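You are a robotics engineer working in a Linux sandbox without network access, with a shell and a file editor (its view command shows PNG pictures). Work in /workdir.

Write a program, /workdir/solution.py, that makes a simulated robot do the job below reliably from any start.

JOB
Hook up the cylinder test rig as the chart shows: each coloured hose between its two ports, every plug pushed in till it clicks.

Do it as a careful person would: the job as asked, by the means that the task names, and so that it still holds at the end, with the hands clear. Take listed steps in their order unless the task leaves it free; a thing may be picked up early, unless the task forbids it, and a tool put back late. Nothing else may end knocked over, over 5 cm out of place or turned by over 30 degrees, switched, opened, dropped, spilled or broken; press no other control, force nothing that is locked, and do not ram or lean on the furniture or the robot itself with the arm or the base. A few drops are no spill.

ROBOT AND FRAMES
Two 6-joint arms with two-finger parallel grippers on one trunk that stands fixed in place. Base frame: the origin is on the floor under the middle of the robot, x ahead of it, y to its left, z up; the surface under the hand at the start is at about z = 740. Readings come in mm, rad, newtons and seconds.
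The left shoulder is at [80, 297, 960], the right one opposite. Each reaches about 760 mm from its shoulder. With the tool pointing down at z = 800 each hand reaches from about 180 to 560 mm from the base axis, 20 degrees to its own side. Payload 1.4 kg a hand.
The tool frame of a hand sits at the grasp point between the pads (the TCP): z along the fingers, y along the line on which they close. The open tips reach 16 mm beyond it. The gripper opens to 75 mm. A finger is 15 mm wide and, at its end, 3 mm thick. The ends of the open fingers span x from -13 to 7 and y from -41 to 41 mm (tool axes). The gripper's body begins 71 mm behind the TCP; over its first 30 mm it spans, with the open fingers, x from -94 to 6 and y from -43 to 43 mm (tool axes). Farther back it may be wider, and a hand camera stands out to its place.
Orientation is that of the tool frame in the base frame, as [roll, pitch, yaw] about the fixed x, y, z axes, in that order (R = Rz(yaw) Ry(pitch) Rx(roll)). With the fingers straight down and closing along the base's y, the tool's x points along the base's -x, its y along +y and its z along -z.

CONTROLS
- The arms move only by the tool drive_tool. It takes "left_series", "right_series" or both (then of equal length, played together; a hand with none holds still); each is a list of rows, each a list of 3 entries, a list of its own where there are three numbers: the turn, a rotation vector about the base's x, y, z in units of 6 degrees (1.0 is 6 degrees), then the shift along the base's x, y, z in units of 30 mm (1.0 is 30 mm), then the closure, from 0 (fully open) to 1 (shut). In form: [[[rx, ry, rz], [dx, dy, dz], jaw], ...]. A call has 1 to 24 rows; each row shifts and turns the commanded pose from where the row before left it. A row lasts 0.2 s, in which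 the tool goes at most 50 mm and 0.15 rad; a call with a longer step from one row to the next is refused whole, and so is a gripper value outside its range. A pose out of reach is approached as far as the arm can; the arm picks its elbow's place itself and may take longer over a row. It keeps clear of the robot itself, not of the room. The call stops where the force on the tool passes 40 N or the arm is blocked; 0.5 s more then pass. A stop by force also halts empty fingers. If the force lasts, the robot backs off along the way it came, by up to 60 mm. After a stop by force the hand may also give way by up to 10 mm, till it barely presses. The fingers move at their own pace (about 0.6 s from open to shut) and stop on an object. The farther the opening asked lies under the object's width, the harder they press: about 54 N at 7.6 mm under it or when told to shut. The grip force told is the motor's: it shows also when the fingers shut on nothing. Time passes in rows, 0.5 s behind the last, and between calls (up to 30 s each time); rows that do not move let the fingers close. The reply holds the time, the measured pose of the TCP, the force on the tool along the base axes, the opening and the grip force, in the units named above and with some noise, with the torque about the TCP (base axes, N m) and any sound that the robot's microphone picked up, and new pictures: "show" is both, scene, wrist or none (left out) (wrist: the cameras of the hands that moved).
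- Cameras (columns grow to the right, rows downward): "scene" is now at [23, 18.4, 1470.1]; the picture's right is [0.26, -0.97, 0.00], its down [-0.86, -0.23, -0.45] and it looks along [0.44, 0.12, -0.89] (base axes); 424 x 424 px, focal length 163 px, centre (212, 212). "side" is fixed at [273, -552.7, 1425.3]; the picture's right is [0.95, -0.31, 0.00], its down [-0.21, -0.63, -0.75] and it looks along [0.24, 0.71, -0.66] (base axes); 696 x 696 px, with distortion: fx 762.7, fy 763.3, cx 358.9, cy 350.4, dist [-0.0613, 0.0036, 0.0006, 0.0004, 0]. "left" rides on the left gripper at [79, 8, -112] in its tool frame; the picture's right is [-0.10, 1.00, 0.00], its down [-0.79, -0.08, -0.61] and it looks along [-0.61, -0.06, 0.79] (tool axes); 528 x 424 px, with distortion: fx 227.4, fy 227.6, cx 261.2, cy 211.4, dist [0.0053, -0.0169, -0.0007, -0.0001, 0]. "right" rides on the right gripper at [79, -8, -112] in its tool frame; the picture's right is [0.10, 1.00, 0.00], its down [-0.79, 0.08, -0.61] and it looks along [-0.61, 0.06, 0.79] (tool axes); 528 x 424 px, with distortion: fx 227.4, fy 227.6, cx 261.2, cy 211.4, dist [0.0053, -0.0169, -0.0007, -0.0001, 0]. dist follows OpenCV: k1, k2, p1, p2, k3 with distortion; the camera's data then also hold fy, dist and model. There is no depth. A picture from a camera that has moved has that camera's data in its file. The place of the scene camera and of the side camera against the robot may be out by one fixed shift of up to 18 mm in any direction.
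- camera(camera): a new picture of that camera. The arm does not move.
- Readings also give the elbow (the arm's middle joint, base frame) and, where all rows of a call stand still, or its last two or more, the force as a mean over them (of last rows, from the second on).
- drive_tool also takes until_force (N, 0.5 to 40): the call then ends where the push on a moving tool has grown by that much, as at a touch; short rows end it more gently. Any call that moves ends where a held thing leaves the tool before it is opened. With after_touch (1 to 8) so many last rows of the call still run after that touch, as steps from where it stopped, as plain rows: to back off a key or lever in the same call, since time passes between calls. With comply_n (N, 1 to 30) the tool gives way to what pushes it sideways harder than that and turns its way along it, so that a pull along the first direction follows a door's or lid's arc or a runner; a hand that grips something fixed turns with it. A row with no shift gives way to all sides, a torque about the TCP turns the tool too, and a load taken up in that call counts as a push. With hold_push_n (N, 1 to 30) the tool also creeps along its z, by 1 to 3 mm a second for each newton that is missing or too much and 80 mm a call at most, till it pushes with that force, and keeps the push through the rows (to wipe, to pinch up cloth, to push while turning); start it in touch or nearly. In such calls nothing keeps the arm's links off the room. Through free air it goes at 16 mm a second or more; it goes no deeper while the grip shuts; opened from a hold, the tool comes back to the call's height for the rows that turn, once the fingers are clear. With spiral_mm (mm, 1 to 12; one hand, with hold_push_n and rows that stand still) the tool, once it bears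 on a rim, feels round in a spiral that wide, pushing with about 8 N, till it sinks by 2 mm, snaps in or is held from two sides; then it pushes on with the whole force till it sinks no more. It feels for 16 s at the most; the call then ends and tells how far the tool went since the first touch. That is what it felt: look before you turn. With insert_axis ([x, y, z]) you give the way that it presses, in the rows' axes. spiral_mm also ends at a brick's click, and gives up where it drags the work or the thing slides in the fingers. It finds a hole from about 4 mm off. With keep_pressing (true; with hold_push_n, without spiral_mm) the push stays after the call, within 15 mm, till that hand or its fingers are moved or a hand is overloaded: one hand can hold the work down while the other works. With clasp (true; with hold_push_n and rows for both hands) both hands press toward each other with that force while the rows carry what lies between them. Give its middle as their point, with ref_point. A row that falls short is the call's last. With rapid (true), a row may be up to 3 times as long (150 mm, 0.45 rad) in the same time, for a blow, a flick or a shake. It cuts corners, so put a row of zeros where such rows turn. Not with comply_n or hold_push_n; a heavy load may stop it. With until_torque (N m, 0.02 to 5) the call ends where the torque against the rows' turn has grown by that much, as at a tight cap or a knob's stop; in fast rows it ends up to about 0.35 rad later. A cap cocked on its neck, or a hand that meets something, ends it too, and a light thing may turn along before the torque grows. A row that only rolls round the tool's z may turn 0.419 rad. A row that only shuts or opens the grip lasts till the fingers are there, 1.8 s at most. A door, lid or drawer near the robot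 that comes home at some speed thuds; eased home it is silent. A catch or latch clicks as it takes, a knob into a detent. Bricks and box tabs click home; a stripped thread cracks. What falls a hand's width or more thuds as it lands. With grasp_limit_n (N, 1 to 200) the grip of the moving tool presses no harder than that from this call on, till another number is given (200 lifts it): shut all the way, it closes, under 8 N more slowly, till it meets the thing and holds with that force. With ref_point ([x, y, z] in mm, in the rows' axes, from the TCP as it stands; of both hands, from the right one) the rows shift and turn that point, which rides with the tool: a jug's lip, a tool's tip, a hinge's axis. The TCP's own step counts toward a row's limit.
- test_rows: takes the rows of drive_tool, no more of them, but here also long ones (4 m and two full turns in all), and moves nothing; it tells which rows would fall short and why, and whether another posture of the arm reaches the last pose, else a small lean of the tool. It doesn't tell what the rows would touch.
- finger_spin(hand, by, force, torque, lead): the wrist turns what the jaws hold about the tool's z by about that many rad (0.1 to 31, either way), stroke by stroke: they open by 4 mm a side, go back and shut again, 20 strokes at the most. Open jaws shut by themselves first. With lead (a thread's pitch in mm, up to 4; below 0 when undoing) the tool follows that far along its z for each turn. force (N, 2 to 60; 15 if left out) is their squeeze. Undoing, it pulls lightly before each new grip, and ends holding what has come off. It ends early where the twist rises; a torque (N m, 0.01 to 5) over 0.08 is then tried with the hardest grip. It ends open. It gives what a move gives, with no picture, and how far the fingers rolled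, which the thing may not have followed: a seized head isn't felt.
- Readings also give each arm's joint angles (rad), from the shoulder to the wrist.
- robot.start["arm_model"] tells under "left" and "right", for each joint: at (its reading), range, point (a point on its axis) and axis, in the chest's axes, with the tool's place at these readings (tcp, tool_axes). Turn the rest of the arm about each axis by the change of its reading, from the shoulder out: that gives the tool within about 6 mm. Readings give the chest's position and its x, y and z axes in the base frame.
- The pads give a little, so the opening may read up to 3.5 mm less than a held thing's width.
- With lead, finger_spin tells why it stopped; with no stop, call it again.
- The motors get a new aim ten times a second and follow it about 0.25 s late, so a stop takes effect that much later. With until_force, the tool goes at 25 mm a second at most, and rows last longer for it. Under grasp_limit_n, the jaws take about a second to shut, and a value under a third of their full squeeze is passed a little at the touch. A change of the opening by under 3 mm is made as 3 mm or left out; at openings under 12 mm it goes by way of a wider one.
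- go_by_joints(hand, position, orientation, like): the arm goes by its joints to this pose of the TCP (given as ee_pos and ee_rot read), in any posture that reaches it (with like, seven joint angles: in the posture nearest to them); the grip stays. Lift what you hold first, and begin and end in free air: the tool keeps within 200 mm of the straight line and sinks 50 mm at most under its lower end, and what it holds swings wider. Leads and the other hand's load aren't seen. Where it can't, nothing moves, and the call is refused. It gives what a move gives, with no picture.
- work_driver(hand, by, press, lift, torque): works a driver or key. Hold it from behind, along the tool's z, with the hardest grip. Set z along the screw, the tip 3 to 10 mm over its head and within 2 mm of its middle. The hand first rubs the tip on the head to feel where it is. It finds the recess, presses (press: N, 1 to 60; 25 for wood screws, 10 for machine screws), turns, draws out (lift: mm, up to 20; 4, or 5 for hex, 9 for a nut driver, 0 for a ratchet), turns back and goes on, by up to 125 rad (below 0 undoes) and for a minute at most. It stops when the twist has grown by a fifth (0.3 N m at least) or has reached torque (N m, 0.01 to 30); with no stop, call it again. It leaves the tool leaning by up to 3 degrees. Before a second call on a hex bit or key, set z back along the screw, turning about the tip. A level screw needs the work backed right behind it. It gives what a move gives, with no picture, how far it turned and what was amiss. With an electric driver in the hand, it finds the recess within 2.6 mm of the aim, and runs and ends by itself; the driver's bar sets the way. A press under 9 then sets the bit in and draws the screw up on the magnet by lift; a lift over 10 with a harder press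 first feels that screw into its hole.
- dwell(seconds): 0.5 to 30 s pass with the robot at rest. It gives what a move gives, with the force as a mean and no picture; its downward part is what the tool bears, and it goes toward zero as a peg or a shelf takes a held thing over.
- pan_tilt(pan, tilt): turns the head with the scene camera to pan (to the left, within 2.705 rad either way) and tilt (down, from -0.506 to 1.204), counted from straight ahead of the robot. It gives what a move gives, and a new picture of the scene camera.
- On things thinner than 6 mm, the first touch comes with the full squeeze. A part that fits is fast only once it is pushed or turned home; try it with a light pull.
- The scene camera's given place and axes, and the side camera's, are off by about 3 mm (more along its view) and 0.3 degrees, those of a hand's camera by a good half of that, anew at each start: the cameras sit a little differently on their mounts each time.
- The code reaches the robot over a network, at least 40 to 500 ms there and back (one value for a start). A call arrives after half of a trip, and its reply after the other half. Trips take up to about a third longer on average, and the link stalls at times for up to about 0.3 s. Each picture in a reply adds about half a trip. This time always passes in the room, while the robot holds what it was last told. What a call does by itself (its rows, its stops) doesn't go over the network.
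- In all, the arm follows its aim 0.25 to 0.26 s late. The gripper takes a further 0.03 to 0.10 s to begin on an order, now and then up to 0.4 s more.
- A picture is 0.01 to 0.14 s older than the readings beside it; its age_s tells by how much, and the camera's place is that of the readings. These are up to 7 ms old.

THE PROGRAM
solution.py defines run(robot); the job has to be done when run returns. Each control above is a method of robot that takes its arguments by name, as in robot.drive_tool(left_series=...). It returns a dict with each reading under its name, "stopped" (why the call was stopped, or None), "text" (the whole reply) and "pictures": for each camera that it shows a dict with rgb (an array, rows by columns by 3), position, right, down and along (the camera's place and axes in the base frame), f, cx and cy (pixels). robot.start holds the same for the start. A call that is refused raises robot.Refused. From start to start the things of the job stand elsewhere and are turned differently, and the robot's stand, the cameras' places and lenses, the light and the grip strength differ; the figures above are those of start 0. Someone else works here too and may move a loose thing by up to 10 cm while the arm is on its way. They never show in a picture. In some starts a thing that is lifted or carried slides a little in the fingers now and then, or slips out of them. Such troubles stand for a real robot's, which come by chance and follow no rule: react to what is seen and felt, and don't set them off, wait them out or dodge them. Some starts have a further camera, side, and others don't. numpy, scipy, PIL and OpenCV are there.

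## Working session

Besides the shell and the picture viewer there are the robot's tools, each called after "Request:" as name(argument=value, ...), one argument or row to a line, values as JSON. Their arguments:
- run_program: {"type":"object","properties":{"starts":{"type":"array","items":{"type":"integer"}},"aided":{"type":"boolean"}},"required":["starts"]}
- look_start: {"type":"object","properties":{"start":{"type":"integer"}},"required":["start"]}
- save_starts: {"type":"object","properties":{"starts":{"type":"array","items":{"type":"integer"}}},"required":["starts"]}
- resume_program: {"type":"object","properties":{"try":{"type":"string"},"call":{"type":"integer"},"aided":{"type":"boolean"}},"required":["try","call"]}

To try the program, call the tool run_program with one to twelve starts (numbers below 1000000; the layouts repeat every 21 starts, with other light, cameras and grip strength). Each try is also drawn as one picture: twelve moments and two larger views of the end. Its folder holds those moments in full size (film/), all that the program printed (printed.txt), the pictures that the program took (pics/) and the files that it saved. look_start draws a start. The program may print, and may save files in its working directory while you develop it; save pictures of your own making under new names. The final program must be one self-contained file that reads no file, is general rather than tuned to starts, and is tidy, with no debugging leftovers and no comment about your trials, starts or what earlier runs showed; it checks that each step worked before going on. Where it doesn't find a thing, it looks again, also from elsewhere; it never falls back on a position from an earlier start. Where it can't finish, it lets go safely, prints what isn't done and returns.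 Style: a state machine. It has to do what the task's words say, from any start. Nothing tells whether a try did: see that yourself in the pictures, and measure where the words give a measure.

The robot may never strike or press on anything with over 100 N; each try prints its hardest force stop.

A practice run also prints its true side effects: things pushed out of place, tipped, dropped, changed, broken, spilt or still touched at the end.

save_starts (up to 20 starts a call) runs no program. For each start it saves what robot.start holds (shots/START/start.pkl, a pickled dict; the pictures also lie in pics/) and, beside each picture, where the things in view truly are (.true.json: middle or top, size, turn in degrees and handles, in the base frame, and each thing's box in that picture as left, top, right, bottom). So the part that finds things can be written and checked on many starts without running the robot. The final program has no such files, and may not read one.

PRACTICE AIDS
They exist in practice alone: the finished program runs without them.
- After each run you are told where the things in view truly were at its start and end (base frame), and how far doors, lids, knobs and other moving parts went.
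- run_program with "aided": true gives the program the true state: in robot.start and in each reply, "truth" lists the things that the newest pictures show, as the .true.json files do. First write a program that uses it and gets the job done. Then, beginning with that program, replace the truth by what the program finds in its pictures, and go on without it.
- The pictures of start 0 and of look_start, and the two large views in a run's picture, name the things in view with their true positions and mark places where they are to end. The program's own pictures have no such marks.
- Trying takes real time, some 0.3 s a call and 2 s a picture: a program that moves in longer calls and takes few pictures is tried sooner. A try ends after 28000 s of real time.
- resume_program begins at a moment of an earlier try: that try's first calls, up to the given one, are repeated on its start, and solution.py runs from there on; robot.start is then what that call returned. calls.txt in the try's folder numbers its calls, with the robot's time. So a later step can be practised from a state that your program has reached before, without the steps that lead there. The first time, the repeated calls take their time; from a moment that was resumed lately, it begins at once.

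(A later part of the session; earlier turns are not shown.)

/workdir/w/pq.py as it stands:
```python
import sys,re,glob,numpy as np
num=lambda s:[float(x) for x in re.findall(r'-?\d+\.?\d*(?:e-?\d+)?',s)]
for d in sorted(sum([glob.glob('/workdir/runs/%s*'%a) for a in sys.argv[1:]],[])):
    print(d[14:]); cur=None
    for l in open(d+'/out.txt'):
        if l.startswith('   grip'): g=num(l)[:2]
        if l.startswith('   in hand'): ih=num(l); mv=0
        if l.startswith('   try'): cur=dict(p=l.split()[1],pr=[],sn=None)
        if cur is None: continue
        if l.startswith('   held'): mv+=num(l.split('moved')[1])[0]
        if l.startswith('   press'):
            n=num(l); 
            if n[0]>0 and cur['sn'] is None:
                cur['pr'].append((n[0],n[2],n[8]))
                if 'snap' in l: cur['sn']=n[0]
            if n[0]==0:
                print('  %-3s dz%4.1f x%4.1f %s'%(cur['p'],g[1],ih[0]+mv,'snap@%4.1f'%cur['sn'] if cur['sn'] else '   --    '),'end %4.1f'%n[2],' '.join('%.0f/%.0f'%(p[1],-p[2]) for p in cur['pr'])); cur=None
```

```bash
cd /workdir/w; cat br.sh; python3 pq.py 025 2>&1 | tail -60
```

```text
#!/bin/bash
# br.sh RUN [from to]: plans and failures only
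f=$(ls -d /workdir/runs/$1*|head -1)/out.txt
awk -v a=${2:-0} -v b=${3:-9999} '/^STATE/{c=$4; on=(c>=a && c<=b)} on && /^CHOOSE/{printf "\nc%s %s%s sl%s d%s", c, substr($2,1,1), $3, $5, $7} on && /^   plan/{$1=""; printf " |%s", $0} on && /^TAKE/{printf " |%s", substr($2,1,1); match($0,/\[[^]]*\]/); s=substr($0,RSTART+1,RLENGTH-2); n=split(s,v," "); printf " yaw%.0f r%.0f", v[4], v[6]} on && /^FAILED/{$1=""; printf " !!%s", $0} on && /SHORT/{printf " SHORT"} END{print ""}' $f | sed -E 's/array\(//g; s/\)//g; s/ +/ /g; s/\[ /[/g; s/\.[0-9]?//g; s/ ?,//g; s/ \]/]/g; s/\[\] //'
  IN  dz 2.1 x13.6 snap@20.0 end 14.0 1/4 2/7 3/11 4/15 9/14 12/13 18/13
025_start53
  1   dz-3.6 x15.9 snap@23.0 end 15.2 6/3 10/9 13/15 14/15 15/18 15/13 16/17 17/23 21/21
  B   dz-0.0 x15.9 snap@24.5 end 16.7 6/2 9/7 12/8 14/12 15/14 14/10 16/17 17/21 18/19 20/12
  OUT dz-2.6 x12.8 snap@15.5 end 14.8 2/8 4/14 12/11 19/18
  P   dz 1.0 x15.5 snap@23.0 end 14.4 4/5 7/8 11/14 12/18 14/18 14/16 15/20 16/28 20/17
  2   dz-4.0 x12.9 snap@29.0 end 19.8 7/5 8/12 10/13 10/17 10/16 10/12 14/8 18/15 19/16 20/12 20/17 22/23 25/20
  A   dz 0.2 x14.2 snap@23.0 end 15.3 6/3 8/8 12/11 14/12 15/18 16/14 16/16 18/23 22/21
  AIR dz-0.8 x10.6 snap@24.5 end 15.8 2/3 6/8 9/10 12/13 14/14 15/11 15/15 17/21 17/21 21/12
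  IN  dz-0.0 x14.7 snap@21.5 end 15.3 3/4 6/10 9/12 13/10 15/16 15/12 16/20 20/16
025_start60
  1   dz-1.9 x12.6 snap@23.0 end 14.6 4/6 10/4 13/16 14/12 15/19 16/12 16/15 17/24 21/21
  B   dz 1.3 x14.4    --     end  8.5 3/1 7/11 9/9 11/13 13/16 13/10 14/12 15/23 15/23 15/15 15/16 17/28 17/28
  OUT dz 0.8 x11.4    --     end 10.5 6/3 7/8 9/10 10/14 13/12 13/10 14/13 15/20 15/20 15/13 16/17 17/27 17/25
  P   dz 1.6 x14.1    --     end  6.6 4/4 5/8 7/14 8/12 11/16 11/12 12/15 13/24 13/22 13/16 14/18 15/27 8/7
  P   dz 1.2 x13.6    --     end  8.1 1/4 3/11 3/13 4/13 8/15 11/7 11/16 12/21 13/21 13/16 14/20 15/27 15/26
  2   dz-3.7 x13.1 snap@23.0 end 16.4 7/4 12/9 14/14 15/10 16/16 16/10 16/13 18/22 22/18
  A   dz 0.1 x12.4 snap@24.5 end 15.4 5/3 11/11 13/16 14/11 15/15 16/11 16/12 18/24 19/24 22/13
  AIR dz 0.3 x11.2 snap@18.5 end 12.7 0/7 2/13 10/11 12/24 14/21 18/16
  IN  dz 2.5 x 9.6 snap@17.0 end 13.2 2/7 10/9 13/20 14/18 18/21
025_start61
  1   dz 0.2 x11.4 snap@23.0 end 14.2 3/9 5/12 11/11 12/22 14/18 14/16 15/20 16/28 21/21
  B   dz 0.5 x14.4 snap@20.0 end 14.8 5/4 8/10 11/10 13/16 15/18 15/14 19/16
  OUT dz-1.0 x12.0    --     end  3.6 3/6 5/14 6/13 7/14 7/20
  OUT dz-1.0 x11.9    --     end  1.7 4/7 6/11 6/11 7/12 7/18
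  OUT dz-1.0 x12.1    --     end  4.1 5/7 6/11 7/10 7/10 8/18
  OUT dz-1.0 x12.0 snap@29.0 end 16.6 6/5 7/8 8/9 11/7 14/13 15/11 16/12 17/20 18/19 18/14 18/16 19/24 23/20
  P   dz-1.2 x16.7 snap@23.0 end 16.9 7/4 10/9 13/9 15/13 16/16 16/12 17/17 19/20 22/18
  2   dz-3.1 x11.5    --     end  0.6 3/4 5/11 6/14 6/15 7/18
  2   dz-3.1 x12.0    --     end 12.1 4/3 7/7 10/9 13/11 14/16 14/11 15/14 16/23 18/21 18/16 13/20
  A   dz 0.7 x12.6 snap@23.0 end 15.0 2/4 7/4 11/12 12/13 14/16 14/12 15/16 16/24 21/19
  AIR dz-2.1 x13.3 snap@23.0 end 13.6 3/5 5/15 10/9 12/23 14/18 14/15 14/19 16/25 20/18
  IN  dz-0.5 x12.6 snap@21.5 end 14.3 5/6 10/5 13/16 14/13 15/19 15/14 17/15 20/22
025_start62
  1   dz 0.8 x12.7 snap@21.5 end 14.9 4/5 8/6 13/12 14/19 15/16 15/14 16/21 21/17
  B   dz 0.8 x13.5 snap@18.5 end 14.4 4/5 8/8 12/12 13/16 15/20 18/11
  OUT dz-0.9 x13.3 snap@29.0 end 13.7 4/3 7/8 10/10 11/17 13/16 12/12 13/18 14/26 16/21 15/17 16/21 17/30 22/25
  P   dz 0.1 x12.2 snap@18.5 end 13.9 3/9 9/6 13/19 14/16 16/20 19/13
  2   dz-1.7 x13.5 snap@29.0 end 18.4 7/4 8/6 10/10 11/10 14/9 15/8 16/12 17/16 18/17 18/12 18/17 20/21 24/17
  A   dz 1.7 x13.6    --     end 10.6 5/5 8/6 12/8 12/12 14/14 14/10 14/14 16/20 16/18 16/16 16/18 18/26 19/24
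  AIR dz-1.4 x11.9    --     end  9.1 3/4 6/7 10/15 11/18 14/19 14/18 15/22 10/31
  IN  dz-0.8 x14.0 snap@18.5 end 15.1 5/5 10/6 14/15 15/16 15/17 18/12
025_start67
  1   dz 0.0 x14.1 snap@24.5 end 16.0 4/0 8/8 12/6 13/10 15/15 15/12 15/14 17/19 17/20 20/10
  B   dz-1.1 x13.9 snap@21.5 end 16.1 6/5 11/5 14/15 15/14 16/18 16/13 17/19 22/19
  OUT dz-1.3 x12.8 snap@21.5 end 15.0 5/0 7/7 10/8 12/8 14/15 14/13 15/14 20/16
  P   dz 1.8 x12.4 snap@24.5 end 16.1 5/3 11/5 13/15 14/10 15/17 15/13 16/17 17/23 18/22 21/14
  2   dz-2.6 x13.2 snap@23.0 end 15.1 5/3 9/4 12/12 13/12 15/17 15/15 16/17 17/24 22/19
  A   dz 0.1 x13.8 snap@21.5 end 15.2 5/5 8/9 13/13 15/12 16/18 16/13 18/16 22/21
  AIR dz-0.7 x12.1 snap@21.5 end 13.5 2/4 6/8 10/9 12/16 13/16 14/14 15/16 18/14
  IN  dz 0.3 x14.0 snap@24.5 end 15.7 4/4 6/5 10/7 12/14 14/14 14/15 15/18 17/27 18/17 20/11
025_start71
  1   dz-2.3 x13.6 snap@23.0 end 15.0 4/4 8/5 12/12 14/12 15/16 15/13 16/17 18/20 22/20
  B   dz 0.0 x13.0 snap@21.5 end 16.3 5/4 13/4 15/15 16/12 17/17 17/13 18/15 22/18
  OUT dz 0.3 x10.4    --     end 11.5 6/2 9/10 12/8 12/14 14/13 14/12 14/16 16/20 16/19 16/15 17/18 18/28 19/23
  P   dz 3.7 x12.6 snap@23.0 end 15.6 3/4 6/8 12/10 13/16 15/16 15/14 16/17 18/23 22/19
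  2   dz-3.3 x14.5 snap@27.5 end 16.5 6/0 9/8 12/8 14/16 14/12 15/11 15/17 17/19 17/18 17/17 18/20 23/20
  A   dz 0.2 x16.6 snap@24.5 end 18.0 7/6 11/6 15/14 16/12 18/16 18/13 18/15 20/22 21/21 24/15
  AIR dz-0.6 x10.9 snap@17.0 end 10.9 1/4 7/8 10/18 11/17 15/14
  IN  dz 2.3 x12.9 snap@21.5 end 15.5 5/3 10/8 13/19 15/15 16/18 16/14 16/24 22/20
```

```bash
cd /workdir/w; for s in 46 50 53 60 61 62 67 71; do echo "== $s"; ./br.sh 025_start$s | cut -c1-400; grep "   gap" ../runs/025_start$s/out.txt | cut -c1-200; done 2>&1 | head -150
```

```text
== 46

c27 g0 sl47 d238 | move red [-211 -24 79] [[-145 95 96]] cost -44 |r yaw80 r0
c46 g0 sl47 d238 | move blue [-111 -142 76] [[-73 -245 83]] cost -20 |r yaw77 r0
c67 g0 sl47 d238 | plug green [-163 -258 -86] cost 15 |r yaw-72 r0
c106 g1 sl28 d289 | move blue [-71 133 93] [[-199 115 110]] cost -16 |r yaw93 r0
c127 g1 sl28 d288 | move green [-187 -82 138] [[-176 -52 127]] cost -14 |r yaw138 r7
c149 g1 sl40 d283 | plug green [-237 55 113] cost 9 |r yaw114 r14
c186 y0 sl89 d228 | plug yellow [-23 205 89] cost 32 |l yaw82 r-21 SHORT SHORT
c257 y1 sl70 d252 | move yellow [-118 73 -107] [[-126 98 -143]] cost -29 |l yaw73 r0
c277 y1 sl32 d278 | move yellow [-121 118 -151] [[-126 98 -143]] cost -34 |l yaw28 r0
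c296 y1 sl41 d278 | plug yellow [-230 -56 -122] cost 6 |l yaw-123 r-7
c332 b0 sl63 d383 | plug blue [-70 -302 -75] cost 0 |r yaw-76 r0
c373 b1 sl62 d383 | plug blue [-204 109 92] cost 28 |r yaw84 r0
c412 r0 sl66 d291 | plug red [-177 301 96] cost 0 |l yaw97 r0
c453 r1 sl30 d293 | move red [-125 235 -155] [[-127 235 -145]] cost -12 |l yaw24 r0
c475 r1 sl43 d284 | plug red [-231 70 -117] cost 17 |l yaw-110 r-7 SHORT
   gap 1 1.6 [0.1 0. ] q 0.36 all [1.5 3.5 1.6 3.6 2.  3.5] drift [-0.8  0.8  0.3] depth 13.0 True
   gap B 0.6 [0.1 0. ] q 0.43 all [0.6 4.3 0.8 4.3 1.3 4.1] drift [-0.6  0.7  0.1] depth 14.5 True
   gap OUT 8.4 [-0.4 -0.2] q 0.44 all [8.4 4.4 8.6 4.3 8.8 4.2] drift [-0.6 -0.3 -1.2] depth 7.8 False
   gap OUT 6.0 [-0.   0.1] q 0.39 all [5.2 3.8 5.6 3.8 6.  3.9] drift [-0.4 -0.2 -0.9] depth 10.2 False
   gap OUT -0.4 [-0.1  0. ] q 0.50 all [-0.7  5.  -0.4  5.  -0.2  4.5] drift [ 0.  -0.6 -0.2] depth 14.9 True
   gap P 0.5 [-0.5  0. ] q 0.29 all [0.1 2.8 0.5 2.9 5.8 2.4] drift [-0.6 -0.5 -0.1] depth 12.5 True
   gap 2 -0.3 [1.2 0. ] q 0.32 all [-0.3  3.2  0.   3.1  0.3  3.1] drift [ 0.6  2.  -0.1] depth 15.5 True
   gap A 1.4 [ 0.1 -0. ] q 0.40 all [1.2 4.  1.5 3.9 1.4 4. ] drift [-0.1 -0.6 -1. ] depth 13.7 True
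   gap AIR 0.9 [-0.1 -0.1] q 0.37 all [ 0.9  3.7  1.2  3.6 11.4  1.6] drift [-0.  -1.1  0. ] depth 15.2 True
   gap IN 5.2 [ 0.5 -0.2] q 0.51 all [5.2 5.1 5.7 5.  6.8 4.6] drift [-0.8  0.4  0.1] depth 9.5 False
   gap IN -3.2 [ 0.5 -0.1] q 0.44 all [-3.2  4.4 -2.9  4.2 -1.7  4. ] drift [-0.6  0.5  1.3] depth 10.5 True
== 50

c27 g0 sl52 d338 | move red [-168 209 75] [[-55 315 63]] cost -58 |l yaw76 r0
c46 g0 sl52 d338 | move green [-248 -61 85] [[-109 -105 119]] cost -71 |r yaw85 r20
c66 g0 sl46 d270 | plug green [-52 -194 -59] cost 0 |r yaw-59 r0
c103 g1 sl37 d289 | plug green [-252 45 121] cost 18 |r yaw122 r21
c142 y0 sl71 d175 | plug yellow [-29 264 80] cost 10 |l yaw80 r-21 SHORT SHORT
c213 y1 sl26 d287 | move yellow [-182 82 -141] [[-180 57 -131]] cost -29 |l yaw-142 r0
c232 y1 sl37 d278 | plug yellow [-245 -37 -115] cost 13 |l yaw-115 r-21
c271 b0 sl78 d523 | move blue [-58 0 104] [[-181 35 80]] cost -69 |l yaw-76 r0
c291 b0 sl78 d562 | move blue [-132 276 -90] [[-199 135 -81]] cost -109 |l yaw-90 r0
c309 b0 sl66 d450 | move red [-167 201 80] [[-55 235 61]] cost -72 |l yaw80 r0
c327 b0 sl70 d460 | move blue [-179 -227 -99] [[-73 -285 -86]] cost -46 |r yaw80 r0 SHORT !! the right arm was held up
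c347 b0 sl70 d461 | move blue [-163 -227 -96] [[-73 -285 -86]] cost -43 |r yaw83 r0
c366 b0 sl69 d395 | plug blue [-70 -283 -82] cost 0 |r yaw-83 r0
c409 b1 sl71 d388 | move blue [-150 -16 80] [[-201 -53 96]] cost -16 |r yaw81 r0
c431 b1 sl61 d372 | plug blue [-200 98 90] cost 27 |r yaw90 r-7
c471 r0 sl66 d396 | plug red [-100 191 82] cost 16 |l yaw82 r0 SHORT
c539 r1 sl27 d288 | move red [-127 253 -155] [[-127 235 -145]] cost -13 |l yaw25 r0
c558 r1 sl37 d281 | plug red [-245 93 -125] cost 21 |l yaw-117 r-21
   gap 1 1.3 [ 0.6 -0. ] q 0.37 all [1.2 3.7 1.3 3.7 2.3 3.3] drift [-0.5  0.7  0. ] depth 12.8 True
   gap B 0.6 [ 0.2 -0. ] q 0.39 all [0.6 3.9 1.1 3.7 1.5 3.5] drift [-0.3  0.4 -0.2] depth 15.4 True
   gap OUT 9.4 [0.3 0.1] q 0.62 all [9.1 6.1 9.2 6.2 9.4 6.2] drift [ 0.2  0.8 -1.4] depth 7.7 False
   gap OUT 5.9 [0. 0.] q 0.46 all [5.3 4.4 5.6 4.5 5.9 4.6] drift [-0.3 -1.  -1.1] depth 9.8 False
   gap OUT 1.0 [ 0.2 -0.1] q 0.45 all [1.  4.5 1.4 4.4 1.6 4.2] drift [0.5 0.6 0.1] depth 13.1 True
   gap P 0.3 [0. 0.] q 0.56 all [0.3 5.6 0.4 5.6 0.6 5.6] drift [-0.5 -1.  -0.3] depth 13.8 True
   gap 2 -1.0 [ 1.6 -0. ] q 0.49 all [-1.   4.9 -0.7  4.7 -0.2  4.5] drift [0.6 1.9 0.5] depth 15.5 True
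   gap A 1.5 [0.2 0. ] q 0.44 all [1.2 4.  1.3 4.1 1.5 4.4] drift [-1.   0.2 -1. ] depth 14.6 True
   gap AIR 7.5 [ 0.3 -0.2] q 0.46 all [7.3 4.6 7.5 4.6 7.8 4.5] drift [-0.3  0.4  0.1] depth 7.9 False
   gap AIR -1.1 [ 0.1 -0.1] q 0.39 all [-1.1  3.9 -0.9  3.8  6.   1.8] drift [ 0.2 -0.9  0.7] depth 13.8 True
   gap IN -2.6 [0.5 0. ] q 0.53 all [-3.   5.2 -2.6  5.3  7.7  2. ] drift [-0.5 -1.3  0.8] depth 12.4 True
== 53

c27 g0 sl70 d338 | move green [-232 -101 -107] [[-73 -185 -77]] cost -133 |r yaw72 r0
c47 g0 sl67 d266 | move green [-121 62 -85] [[-217 15 -61]] cost -30 |r yaw95 r0
c69 g0 sl40 d290 | move blue [-41 -72 104] [[-55 -125 101]] cost -24 |r yaw105 r0
c91 g0 sl40 d290 | move red [-244 152 -72] [[-181 275 -91]] cost -16 |l yaw-72 r0
c110 g0 sl52 d298 | plug green [-67 -163 -66] cost 10 |r yaw-66 r21 SHORT !! the right arm was held up
c131 g0 sl52 d300 | plug green [-67 -161 -63] cost 9 |r yaw-63 r21
c172 g1 sl29 d290 | plug green [-275 12 129] cost 5 |r yaw130 r0
c213 y0 sl68 d374 | plug yellow [-66 71 71] cost 16 |l yaw64 r-14
c249 y1 sl29 d287 | plug yellow [-272 -12 -130] cost 5 |l yaw-130 r0
c288 b0 sl77 d499 | move red [-173 20 -93] [[-217 15 -101]] cost -19 |r yaw86 r0
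c309 b0 sl77 d499 | plug blue [-37 -179 -74] cost 20 |r yaw-82 r7
c355 b1 sl70 d370 | move blue [-172 -2 90] [[-224 -34 100]] cost -27 |r yaw90 r0
c377 b1 sl57 d377 | plug blue [-230 87 91] cost 1 |r yaw92 r0
c417 r0 sl53 d313 | plug red [-181 325 86] cost 0 |l yaw86 r0
c454 r1 sl29 d292 | plug red [-277 121 -131] cost 6 |l yaw-132 r-7
   gap 1 0.5 [ 0.5 -0.1] q 0.45 all [0.5 4.5 0.8 4.2 0.7 4.5] drift [-0.4  0.5  0.4] depth 14.6 True
   gap B 3.8 [0.2 0.3] q 0.26 all [-0.4  2.4  2.5  2.5  3.8  2.6] drift [-0.5  0.8 -0. ] depth 15.6 True
   gap OUT -2.6 [0.1 0.1] q 0.47 all [-3.1  4.6 -2.6  4.7 -0.2  3. ] drift [-0.6 -1.3  0.5] depth 12.3 True
   gap P -1.5 [-0.3  0.2] q 0.42 all [-3.3  4.  -1.5  4.2  1.9  3.8] drift [-0.3 -0.4 -0. ] depth 12.8 True
   gap 2 0.6 [ 1.2 -0.1] q 0.54 all [0.6 5.4 0.9 5.4 1.  5.3] drift [ 1.   1.5 -0.1] depth 21.2 True
   gap A 2.6 [ 0.2 -0.1] q 0.39 all [2.6 3.9 2.8 3.9 3.6 3.6] drift [-0.9  0.3 -0.8] depth 14.6 True
   gap AIR -1.0 [0.2 0. ] q 0.33 all [-1.   3.3 -0.8  3.2  8.5  1.6] drift [-0.5 -0.7  0.6] depth 14.9 True
   gap IN -1.8 [-0.2  0.1] q 0.35 all [-1.8  3.5 -1.3  3.5  2.6  2.8] drift [-0.4 -0.9  0.7] depth 13.9 True
== 60

c24 g0 sl47 d257 | move green [-243 -242 -97] [[-91 -245 -69]] cost -82 |r yaw83 r0
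c45 g0 sl44 d246 | move blue [-114 -86 -106] [[-55 -285 -94]] cost -40 |r yaw74 r0
c66 g0 sl44 d246 | move red [-232 71 -56] [[-91 215 -98]] cost -34 |l yaw-57 r0
c85 g0 sl61 d237 | move green [-136 0 -90] [[-217 -5 -70]] cost -41 |r yaw90 r0
c106 g0 sl41 d291 | move blue [-54 0 -85] [[-163 -25 -63]] cost -20 |l yaw-85 r0
c124 g0 sl41 d292 | move red [-193 105 63] [[-109 35 86]] cost -45 |l yaw-117 r0
c144 g0 sl41 d292 | plug green [-121 -218 -65] cost 0 |r yaw-65 r0 SHORT !! the right arm was held up
c164 g0 sl41 d291 | plug green [-119 -218 -67] cost -1 |r yaw-67 r0
c205 g1 sl32 d289 | plug green [-268 23 127] cost 0 |r yaw127 r0
c262 y0 sl71 d317 | move yellow [-125 -171 -74] [[-235 -65 -97]] cost -81 |r yaw105 r-7
c284 y0 sl42 d290 | move blue [-48 -280 -67] [[-91 -285 -73]] cost -38 |r yaw-68 r0
c306 y0 sl43 d289 | plug yellow [-112 211 56] cost 10 |l yaw56 r-21
c364 y1 sl32 d290 | plug yellow [-266 -26 -132] cost 0 |l yaw-133 r0 SHORT !! the left arm was held up
c410 y1 sl32 d281 | plug yellow [-261 -19 -129] cost -4 |l yaw-129 r0
c466 b0 sl72 d372 | plug blue [-90 -303 -83] cost 0 |r yaw-84 r0
c507 b1 sl73 d368 | move blue [-152 1 90] [[-214 -28 96]] cost -53 |r yaw90 r0
c529 b1 sl62 d369 | plug blue [-197 96 83] cost 17 |r yaw83 r-21
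c572 r0 sl72 d296 | plug red [-75 287 76] cost 0 |l yaw76 r0
c606 r1 sl31 d291 | plug red [-272 115 -129] cost 15 |l yaw-115 r0
   gap 1 0.7 [ 0.2 -0. ] q 0.48 all [0.7 4.8 0.7 4.8 1.3 4.4] drift [-0.6  0.4  0.2] depth 14.3 True
   gap B 9.2 [-0.2 -0.1] q 0.40 all [8.8 4.  9.2 4.  9.4 4. ] drift [-0.1  0.3 -0.5] depth 8.5 False
   gap B -0.3 [ 0.1 -0. ] q 0.33 all [-0.3  3.3  0.1  3.1  0.3  3.3] drift [-0.4  0.2 -1.2] depth 11.1 True
   gap OUT 9.7 [0.4 0. ] q 0.49 all [9.1 4.6 9.7 4.9 9.9 4.9] drift [-0.8 -1.4 -1.1] depth 10.4 False
   gap OUT -2.0 [-0.1 -0. ] q 0.41 all [-2.   4.1 -1.5  3.9  7.3  2. ] drift [ 0.   1.1 -0.1] depth 10.6 True
   gap P 9.3 [-0.3 -0.1] q 0.42 all [9.1 3.9 9.3 4.2 9.6 4.2] drift [-0.3 -0.9 -0.4] depth 8.2 False
   gap P 0.4 [-0.2 -0. ] q 0.43 all [0.2 4.2 0.4 4.3 5.2 2.2] drift [-0.4 -0.9 -0.7] depth 12.9 True
   gap 2 -0.6 [ 1.6 -0. ] q 0.50 all [-0.6  5.  -0.3  4.8 -0.2  4.7] drift [-0.1  2.5  0.6] depth 16.7 True
   gap A 1.4 [-0.1  0. ] q 0.48 all [1.2 4.8 1.4 4.8 1.6 3.8] drift [-0.8  1.2 -0.9] depth 15.1 True
   gap AIR 0.4 [ 0.2 -0.1] q 0.43 all [ 0.4  4.3  1.1  3.6 12.5  1.1] drift [-0.8  0.  -0.2] depth 10.3 True
   gap IN 1.0 [ 0.2 -0.2] q 0.49 all [1.  4.9 1.4 4.7 1.8 4.6] drift [-0.1 -0.   0.1] depth 11.4 True
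== 61

c26 g0 sl38 d244 | move red [-160 146 95] [[-109 315 86]] cost -39 |l yaw-85 r0
c45 g0 sl38 d244 | move yellow [-37 132 92] [[-181 175 116]] cost -16 |l yaw-87 r14
c66 g0 sl38 d243 | plug green [-148 -277 -76] cost 0 |r yaw-77 r0
c104 g1 sl29 d292 | plug green [-278 13 132] cost 6 |r yaw132 r7
c142 y0 sl83 d233 | move yellow [-102 8 113] [[-217 155 88]] cost -44 |l yaw-66 r0
c162 y0 sl29 d193 | move yellow [-221 295 -80] [[-163 255 -93]] cost -25 |l yaw-80 r0
c182 y0 sl42 d198 | plug yellow [-154 304 81] cost 0 |l yaw82 r0
c263 y1 sl23 d300 | plug yellow [-298 10 -144] cost 8 |l yaw-144 r-7
c305 b0 sl84 d485 | plug blue [-15 -185 -79] cost 33 |r yaw-64 r21 SHORT
c370 b1 sl74 d361 | move blue [-157 -0 86] [[-214 -28 96]] cost -32 |r yaw86 r0
c391 b1 sl65 d346 | move blue [-210 -31 90] [[-214 -28 96]] cost -45 |r yaw90 r0
c409 b1 sl65 d347 | move blue [-208 -29 90] [[-214 -28 96]] cost -40 |r yaw90 r0
c428 b1 sl65 d347 | move blue [-208 -29 90] [[-214 -28 96]] cost -34 |r yaw90 r0
c447 b1 sl65 d345 | move blue [-212 -30 90] [[-214 -28 96]] cost -31 |r yaw90 r0
c467 b1 sl65 d347 | move blue [-212 -31 90] [[-214 -28 96]] cost -26 |r yaw90 r0
c486 b1 sl65 d348 | move red [-146 171 72] [[-109 175 85]] cost -21 |l yaw72 r0 SHORT !! the left arm was held up SHORT !! the left arm was held up
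c509 b1 sl65 d357 | move blue [-198 3 74] [[-216 1 92]] cost -28 |l yaw-105 r7
c530 b1 sl59 d378 | plug blue [-218 95 98] cost 13 |r yaw98 r-21
c568 r0 sl51 d312 | plug red [-93 301 64] cost 0 |l yaw64 r0
c608 r1 sl32 d287 | plug red [-264 109 -125] cost 0 |l yaw-125 r0
   gap 1 0.9 [-0.1 -0.2] q 0.44 all [0.9 4.4 1.2 4.4 2.6 2.3] drift [-0.5  0.3 -0. ] depth 13.3 True
   gap B -0.2 [ 0.2 -0. ] q 0.39 all [-0.2  3.9  0.5  3.7  1.1  3.6] drift [-0.2  0.2 -0.1] depth 13.5 True
   gap OUT 2.3 [0.2 0.1] q 0.38 all [2.2 3.6 2.3 3.8 2.6 3.4] drift [-0.6 -0.8 -0.5] depth 17.2 True
   gap P -1.1 [0.1 0.1] q 0.43 all [-3.1  4.  -1.1  4.3  2.3  3.3] drift [-0.6 -1.1 -0.1] depth 16.7 True
   gap 2 6.7 [1.7 0. ] q 0.52 all [6.3 5.2 6.5 5.2 6.7 5.2] drift [-0.3  1.8 -0.9] depth 12.3 False
   gap 2 1.1 [1.4 0.2] q 0.43 all [-0.1  4.   0.6  4.2  1.1  4.3] drift [0.5 1.5 0.4] depth 12.4 True
   gap A 3.7 [0.3 0.1] q 0.48 all [3.2 4.8 3.5 4.8 3.7 4.8] drift [-0.6 -0.  -0.9] depth 14.5 True
   gap AIR 0.4 [-0.  -0.1] q 0.32 all [ 0.4  3.2  1.2  3.1 13.6  1.4] drift [-0.9 -1.3  1.2] depth 11.0 True
   gap IN -0.5 [-0. -0.] q 0.43 all [-0.8  4.3 -0.5  4.3  0.7  3.9] drift [-0.7 -0.7  0.3] depth 12.7 True
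== 62

c27 g0 sl59 d359 | move green [-206 30 90] [[-199 -145 90]] cost -140 |r yaw90 r0
```

```bash
cd /workdir/src; cat p6_job.py
```

```text
# ---------------------------------------------------------------- handling hoses and plugs

# Where to try around a port's middle (Y, Z) when the plug does not go in.
SEARCH = [(0, 0), (0, -2), (0, 2), (2, 0), (-2, 0), (0, 0), (0, -4), (0, 4)]
FEELING = (5, 10, 14)                   # newtons that take a plug up to the latch
PUSHING = np.arange(15.5, 30, 1.5)      # and over it, while it is rocked a little: yaw, pitch, roll
ROCKING = np.array([(1, 0, 0), (0, -1, 0), (-1, 0, 0), (0, 1, 0)]) * 2.5 * DEG
GIVE = 0.3                              # mm for each newton: how far the arm bends beyond what its readings show


def take(grasp, obstacles):
    """Looks once more at what is to be taken, and takes it."""
    arm, colour = grasp.arm, grasp.hose.colour
    say('TAKE', arm.name, colour, 'plug' if grasp.is_plug else 'hose', deg(grasp.pose()), grasp.opening, 'askew %.0f cost %.0f' % (grasp.askew / DEG, grasp.cost), np.array(obstacles.room(grasp.approach(), grasp.opening)))  # dev
    arm.opening = grasp.opening
    arm.travel(grasp.pose(HOVER))
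    view = arm.look()
    found = find_plug(view, colour, grasp.spot, 21) if grasp.is_plug else find_hose(view, colour, grasp.spot)
    if found is None or norm(found[:2] - grasp.spot[:2]) > 19:
        raise Failed(f'the {colour} hose is not where it was')
    say('   found', deg(found - grasp.spot), 'drift', view.drift)  # dev

    # This view is too flat to tell well how far ahead the thing lies.
    shift, ahead = (found[:3] - view.drift - grasp.spot[:3]) * [1, 1, 0], heading(found[3])
    grasp.spot = np.r_[grasp.spot[:3] + shift - 0.65 * (shift @ ahead) * ahead, found[3], 0]
    if obstacles.room(grasp.approach(), grasp.opening)[0] <= 0 or not arm.reaches(grasp.approach(), grasp.opening, -2).all():
        raise Failed(f'no room to take the {colour} hose')
    arm.move(grasp.pose(20))
    arm.settle(1.5)
    unloaded = np.clip(arm.force[2], -1, 2)
    arm.move(grasp.pose(6), step=15)
    arm.settle(1.5)
    arm.touch_table(unloaded, 4 if grasp.is_plug else 4.5 + 20 * abs(np.sin(grasp.roll)))
    if grasp.is_plug and arm.pose()[2] > grasp.pose()[2] + 5:
        raise Failed(f'something lies in the way of taking the {colour} plug')
    arm.set_opening(0)
    say('   grip', arm.width, 'dz %.1f' % (arm.pose()[2] - grasp.pose()[2]), 'F', arm.force)  # dev
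    if not holds(grasp):
        raise Failed(f'missed the {colour} hose')


def holds(grasp):
    return 10.5 < grasp.arm.width < 16.5 if grasp.is_plug else 1.5 < grasp.arm.width < 8.5


def let_go(arm):
    arm.set_opening(NARROW)
    arm.move(*arm.overhead(arm.goal), step=25)


class HeldPlug:
    """A plug in the fingers."""

    def __init__(self, grasp):
        self.grasp, self.arm, self.colour = grasp, grasp.arm, grasp.hose.colour
        self.snapped, self.relief = False, np.zeros(3)
        self.rims = []    # the depths at which the tip stood on the port's rim
        taken = np.r_[self.arm.pose()[:2], grasp.pose()[2:]]    # the table sets the height better than the readings
        self.middle = tool_axes(taken).T @ (np.r_[grasp.spot[:2], SLEEVE_RADIUS] - taken[:3]) * [1, 0, 1]
        self.axis, _, self.up = tool_axes(pose(0, 0, 0, 0, grasp.pitch / DEG))
        self.tip = self.middle + TIP * self.axis
        say('   in hand', tool_axes(pose(0, 0, 0, 0, grasp.pitch / DEG)) @ self.middle)  # dev

    def tip_place(self):
        tcp, axes, _ = self.arm.tool()
        return tcp + axes @ self.tip

    def hand_for(self, tip, angles):
        return np.r_[tip - tool_axes(np.r_[tip, angles]) @ self.tip, angles]

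    def sight(self):
        """Finds the tip by a picture that shows the sleeve and the rig together; gives the line of sight to it."""
        view = self.arm.look()
        axis, up = view.tool @ self.axis, view.tool @ self.up
        certainty = np.diag(np.array([6.0, 6.0, 6.0, 0.02, 0.02]) ** -2)
        certainty[:3, :3] += np.outer(up - 0.7 * axis, up - 0.7 * axis) / 0.1 ** 2    # the picture tells no distance
        guess = np.r_[view.tcp + view.tool @ self.middle, yaw_of(axis), np.arcsin(axis[2])]
        plug, quality = fit_plug(view, self.colour, guess, certainty, (8, 5, 3, 2, 2))
        say('   held', deg(plug), 'moved', deg(plug - guess), 'quality %.2f' % quality, 'drift', view.drift)  # dev
        self.arm.reply['view']['held'] = (self.colour, plug)  # dev
        if quality < 0.25:
            raise Failed(f'the {self.colour} plug is not seen in the fingers')
        tcp, axes, _ = self.arm.tool()
        self.middle = view.tool.T @ (plug[:3] - view.tcp)
        tip = plug[:3] + TIP * plug_axes(plug)[:, 0]
        self.tip = axes.T @ (tip - tcp)
        return (tip - view.place) / (tip - view.place)[0]

    def depth(self):
        return self.tip_place()[0] - PORT_X + GIVE * self.arm.force[0]

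    def press(self, aim, force, angles, rows=2):
        """Pushes along the port's axis, and gives way to what the port presses sideways."""
        arm = self.arm
        self.relief = (self.relief + 0.5 * arm.force * [0, 1, 1]) * (force > FEELING[0])
        hand = self.hand_for(np.r_[PORT_X + self.depth() + np.sign(force), aim[1:]], angles)
        try:
            arm.press(hand, self.tip_place(), self.relief + [force, 0, 0], rows)
        finally:
            self.snapped |= 'snap' in arm.reply['text']
            say('   press', force, 'depth %.1f' % self.depth(), 'tip', self.tip_place() - aim, deg(arm.pose())[3:], 'F', arm.force, 'rel', self.relief[1:], *[l for l in arm.reply['text'].split('\n') if 'heard' in l])  # dev

    def enter(self, aim, angles):
        """Leads the tip into the hole along the line of sight, so that a misjudged distance does no harm."""
        arm = self.arm
        arm.move(self.hand_for(aim - [11, 0, -2], angles), step=10)
        sight = self.sight()
        for depth in (-7, -4.5, -2, 0, 2, 4):
            arm.steer(aim + depth * sight, self.tip)
            if depth > -4 and self.tip_place()[0] < aim[0] + depth - 1.3:
                break
        arm.start_over()
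        say('   aim', 'tip', self.tip_place() - aim, sight)  # dev

    def push_home(self, aim, angles, forces):
        """Pushes harder and harder till it snaps; tells whether the tip went into the hole at all."""
        entered = True
        with suppress(Failed):
            for force in FEELING:
                self.press(aim, force, self.arm.goal[3:] if force == FEELING[0] else angles)
            for step, force in enumerate(forces):
                astray = norm((self.tip_place() - aim)[1:]) > 11
                if astray or step >= 2 and self.depth() < min(self.rims, default=-2) + 3.5:
                    entered = False
                    self.rims.append(self.depth())
                if self.snapped or not entered:
                    break
                self.press(aim, force, angles + ROCKING[step % 4] * [-self.arm.side, 1, 1])
        self.press(aim, 0, angles, 5)
        return entered or self.snapped

    def gap(self, port):
        """How far the sleeve stands off the nut of its port, by a picture; endless if it is not seen there."""
        view, seat = self.arm.look(), PORTS[port] - [SLEEVE_HALF, 0, 0]
        certainty = np.diag(np.array([6.0, 0.8, 0.4, 0.02, 0.02]) ** -2)
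        fits = [fit_plug(view, self.colour, np.r_[seat - [off, 0, 0], 0, 0], certainty) for off in (0, 5, 10)]
        plug, quality = max(fits, key=lambda fit: fit[1])
        say('   gap', port, '%.1f' % (seat - plug[:3])[0], plug[1:3] - seat[1:], 'q %.2f' % quality, 'all', np.array([[seat[0] - p[0], 10 * q] for p, q in fits]).ravel(), 'drift', view.drift, 'depth %.1f' % self.depth(), self.snapped)  # dev
        self.arm.reply['view']['held'] = (self.colour, plug)  # dev
        return seat[0] - plug[0] if quality > 0.22 else np.inf

    def take_again(self, port, gap, angles):
        """Grips afresh a plug that sticks in its port, which lines it up; gives the place of its tip."""
        arm, tip = self.arm, PORTS[port] + [TIP - SLEEVE_HALF - gap, 0, 0]
        arm.set_opening(NARROW)
        self.middle = (16 * np.sin(self.grasp.pitch) + 5.5) * self.axis - 5 * self.up
        self.tip = self.middle + TIP * self.axis
        arm.move(self.hand_for(tip, angles), step=6)
        arm.steer(tip, self.tip)
        arm.set_opening(0)
        arm.start_over()
        say('   regrip', arm.width, self.tip_place() - tip, 'F', arm.force)  # dev
        return self.tip_place()

    def latch(self, port, angles):
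        """Tells whether a plug that went into its port is home; one that sticks before the latch is pushed again."""
        for pushes_left in (2, 1, 0):
            gap = self.gap(port)
            if self.snapped or gap < 3:    # a snap may go unheard
                return True
            if gap > 10 or not pushes_left:
                return False
            with suppress(Failed):
                self.push_home(self.take_again(port, gap, angles), angles, PUSHING + 3)

    def plug_into(self, port, angles):
        entries = 0
        for y, z in SEARCH:
            say('   try', port, y, z)  # dev
            aim = PORTS[port] + [0, y, z]
            self.enter(aim, angles)
            if self.push_home(aim, angles, PUSHING) or not holds(self.grasp):
                if self.latch(port, angles):
                    return
                entries += 1
            if entries == 3 or not holds(self.grasp):
                break
        raise Failed(f'the {self.colour} plug does not go into port {port}')


# ---------------------------------------------------------------- the job

PATIENCE = 12    # failures after which a hose is given up


class Job:
    """The state machine: each state does its step and gives the next state."""

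    def __init__(self, robot):
        self.arms = {arm.side: arm for arm in (Arm(robot, 'left'), Arm(robot, 'right'))}
        self.hoses, self.hose, self.grasp = chart(), None, None
        self.mishaps = 0    # since the last step that worked
        self.dragged = []   # the hoses, since the last plug went in

    def calibrate(self):
        for side, arm in self.arms.items():
            self.arms[-side].park()
            for y, x, pitch in ((60, -150, 42), (0, -110, 45), (130, -130, 38), (-40, -90, 40)):
                arm.travel(pose(x, side * y, TRAVEL_Z, 0, pitch))
                try:
                    arm.look()
                    break
                except Failed:
                    continue
            else:
                raise Failed('the rig is not found')
            arm.goal = arm.pose()
            for x, y, z, yaw, pitch, roll in ((-120, -30, 110, 25, 25, 0), (-110, 150, 80, 50, 30, 0),
                                              (-90, 60, 80, 0, 33, -15), (-130, 120, 80, -85, 25, 0)):
                there = pose(x, side * y, z, side * yaw, pitch, side * roll)
                if arm.reaches(there):
                    arm.move(there)
                    arm.look()
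        return self.survey

    def survey(self):
        """Looks at the table from above with both hands; after a failure, from somewhat other places."""
        views = []
        for side, arm in sorted(self.arms.items(), key=lambda item: item[0] * item[1].goal[1]):
            x, y = np.random.uniform([-15, -20], [20, 50]) if self.mishaps else (0, 0)
            places = np.array([pose(x - 205, side * (y + out), z, 0, pitch)
                               for pitch in (5, 12) for z in (190, 170) for out in (150, 190)])
            arm.opening = NARROW
            arm.travel(places[arm.reaches(places).argmax()])
            views.append(arm.look())
        for hose in self.hoses:
            if hose.seated < 2:
                hose.locate(views)
                say('  ', hose.colour, hose.seated, *([] if hose.line is None else (3 * len(hose.line), deg(hose.plugs[0])[[0, 1, 3]], deg(hose.plugs[1])[[0, 1, 3]])))  # dev
        LOG[-1]['survey'] = [(h.colour, h.seated, h.line, h.plugs) for h in self.hoses]  # dev
        return self.choose

    def choose(self):
        """Picks the hose to work on, and the next thing to do for it."""
        left = [hose for hose in self.hoses if hose.seated < 2 and hose.failures < PATIENCE]
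        if not left:
            return self.finish
        hose = self.hose = left[0]
        if not hose.found():
            raise Failed(f'the {hose.colour} hose is not found')
        say('CHOOSE', hose.colour, hose.seated, 'slant %.0f dist %.0f' % (hose.slant_of(flat(hose.plugs[1][:3] - hose.seat())) / DEG, norm((hose.plugs[1][:3] - hose.seat())[:2])))  # dev
        left = [other for other in left if other.found()]
        plug = None
        if self.mishaps % 3 < 2:    # else it has failed twice where it lies
            plug = self.best(plug_grasps(self.arms[hose.side], hose, hose.plugs[hose.seated]))
        loops = under_loops([other for other in self.hoses if other.seated == 2])
        trapped = hose.seated and apart(flat(hose.line[-45:]), loops) < 10
        if plug and (hose.seated and not trapped or len(self.dragged) >= 6):
            self.grasp = plug
        elif len(self.dragged) >= 10:
            self.grasp, self.dragged = None, self.dragged[4:]
        else:
            self.grasp = self.plan_drag(left, plug is not None and not trapped) or plug
        if not self.grasp:
            raise Failed(f'no way to take the {hose.colour} hose')
        say('   plan', 'plug' if self.grasp is plug else 'move', self.grasp.hose.colour, deg(self.grasp.spot)[[0, 1, 3]], [deg(s)[[0, 1, 3]] for s, _ in self.grasp.route[-1:]], 'cost %.0f' % self.grasp.cost)  # dev
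        return self.plug if self.grasp is plug else self.drag

    def best(self, grasps, limit=45):
        """The best of these grasps of one hose; the more has failed, the more the choice is varied."""
        if not grasps:
            return None
        for grasp in grasps:
            grasp.cost += np.random.uniform(-4, 4) * self.mishaps
        return Obstacles(self.hoses, grasps[0].hose).best(grasps, limit + 6 * self.mishaps)

    def plan_drag(self, left, at_hand):
        """The drag of a hose that helps most; one that helps little only if the next plug can't be taken."""
        outlook, best, limit = Outlook(self.arms, self.hoses, left, at_hand), None, -14 if at_hand else 40
        drags = [drag for hose in left for drag in (outlook.swings(hose) if hose.seated else outlook.drags(hose))]
        say('   outlook', at_hand, ['%s %.1f' % (h.colour[0], outlook.trouble(h, outlook.tracks, None)[0]) for h in left])  # dev
        for cost, hose, route, is_plug in sorted(drags, key=lambda drag: drag[0]):
            cost += 5 * self.dragged.count(hose)
            if cost < limit:
                grasp = self.best(hose_grasps(self.arms.values(), hose, cost, route, is_plug), limit)
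                if grasp and grasp.cost < limit:
                    best, limit = grasp, grasp.cost
        return best

    def take(self):
        self.arms[-self.grasp.arm.side].park()
        take(self.grasp, Obstacles(self.hoses, self.grasp.hose))

    def drag(self):
        """Drags a hose along the planned route."""
        grasp, arm = self.grasp, self.grasp.arm
        self.take()
        self.dragged.append(grasp.hose)
        above = max(arm.pose()[2] - grasp.pose()[2], 0)
        way = [raised(hand_pose, above) for hand_pose in grasp.carry()]
        arm.move(raised(arm.goal, 12), *way[:DRAG_STEPS], step=20)
        if not holds(grasp):
            raise Failed(f'the {grasp.hose.colour} hose slipped')
        arm.move(*way[DRAG_STEPS:], step=12)
        let_go(arm)
        self.mishaps = 0
        return self.survey

    def plug(self):
        """Takes the hose's next plug, brings it before its port over the other hoses, and pushes it home."""
        hose, grasp = self.hose, self.grasp
        arm, port = grasp.arm, hose.ports[hose.seated]
        self.take()
        held, angles = HeldPlug(grasp), port_pose(arm, grasp.pitch, port)[3:]
        rise = np.clip(norm(grasp.spot[:3] - PORTS[port]) / 2 - 40, 0, 36)
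        before = held.hand_for(PORTS[port] - [13, 0, -3], angles)
        lifted, over = raised(arm.goal, 33 + rise), before + [-rise / 2, 0, rise + 4, 0, 0, 0]
        over[3] += 0.25 * (lifted[3] - over[3]) * (1 - hose.seated)    # turned late, it pushes the free end out less
        way = [raised(arm.goal, 3), lifted, (lifted + over) / 2 + [0, -25 * hose.side * hose.seated, 0, 0, 0, 0], over, before]
        arm.move(*way, step=12)
        if not holds(grasp):
            raise Failed(f'the {hose.colour} plug slipped')
        try:
            held.plug_into(port, angles)
        except Failed:
            if not hose.seated:    # the free end has slid outward, and must not be pushed off the table
                spot = np.r_[PORTS[port] + [-48, 72 * hose.side, 0], hose.side * hose.slant, 0]
                way = [raised(grasp.pose_at(spot, 0, 0), height) for height in (7, 45)] + [before]
            arm.move(*way[::-1], step=15)
            raise
        hose.seated += 1
        if hose.seated == 2:
            hose.line = hose.loop()
        let_go(arm)
        self.mishaps, self.dragged = 0, []
        return self.survey

    def recover(self):
        """Lets go of whatever is held, and starts afresh with a look."""
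        self.mishaps += 1
        if self.hose:
            self.hose.failures += 1
        for arm in self.arms.values():
            if arm.opening == 0:
                let_go(arm)
        return self.survey if self.hose and self.mishaps <= 4 * PATIENCE else self.finish

    def finish(self):
        for arm in self.arms.values():
            with suppress(Failed):
                arm.park()
        for hose in self.hoses:
            for port in hose.ports[hose.seated:]:
                print(f'Not done: the {hose.colour} hose is not plugged into port {port}.')
        return None


def run(robot):
    return dev_run(robot)  # dev
    job = Job(robot)
    state = job.calibrate
    while state:
        try:
            state = state()
        except Failed as failure:
            print(failure)
            state = job.recover
```

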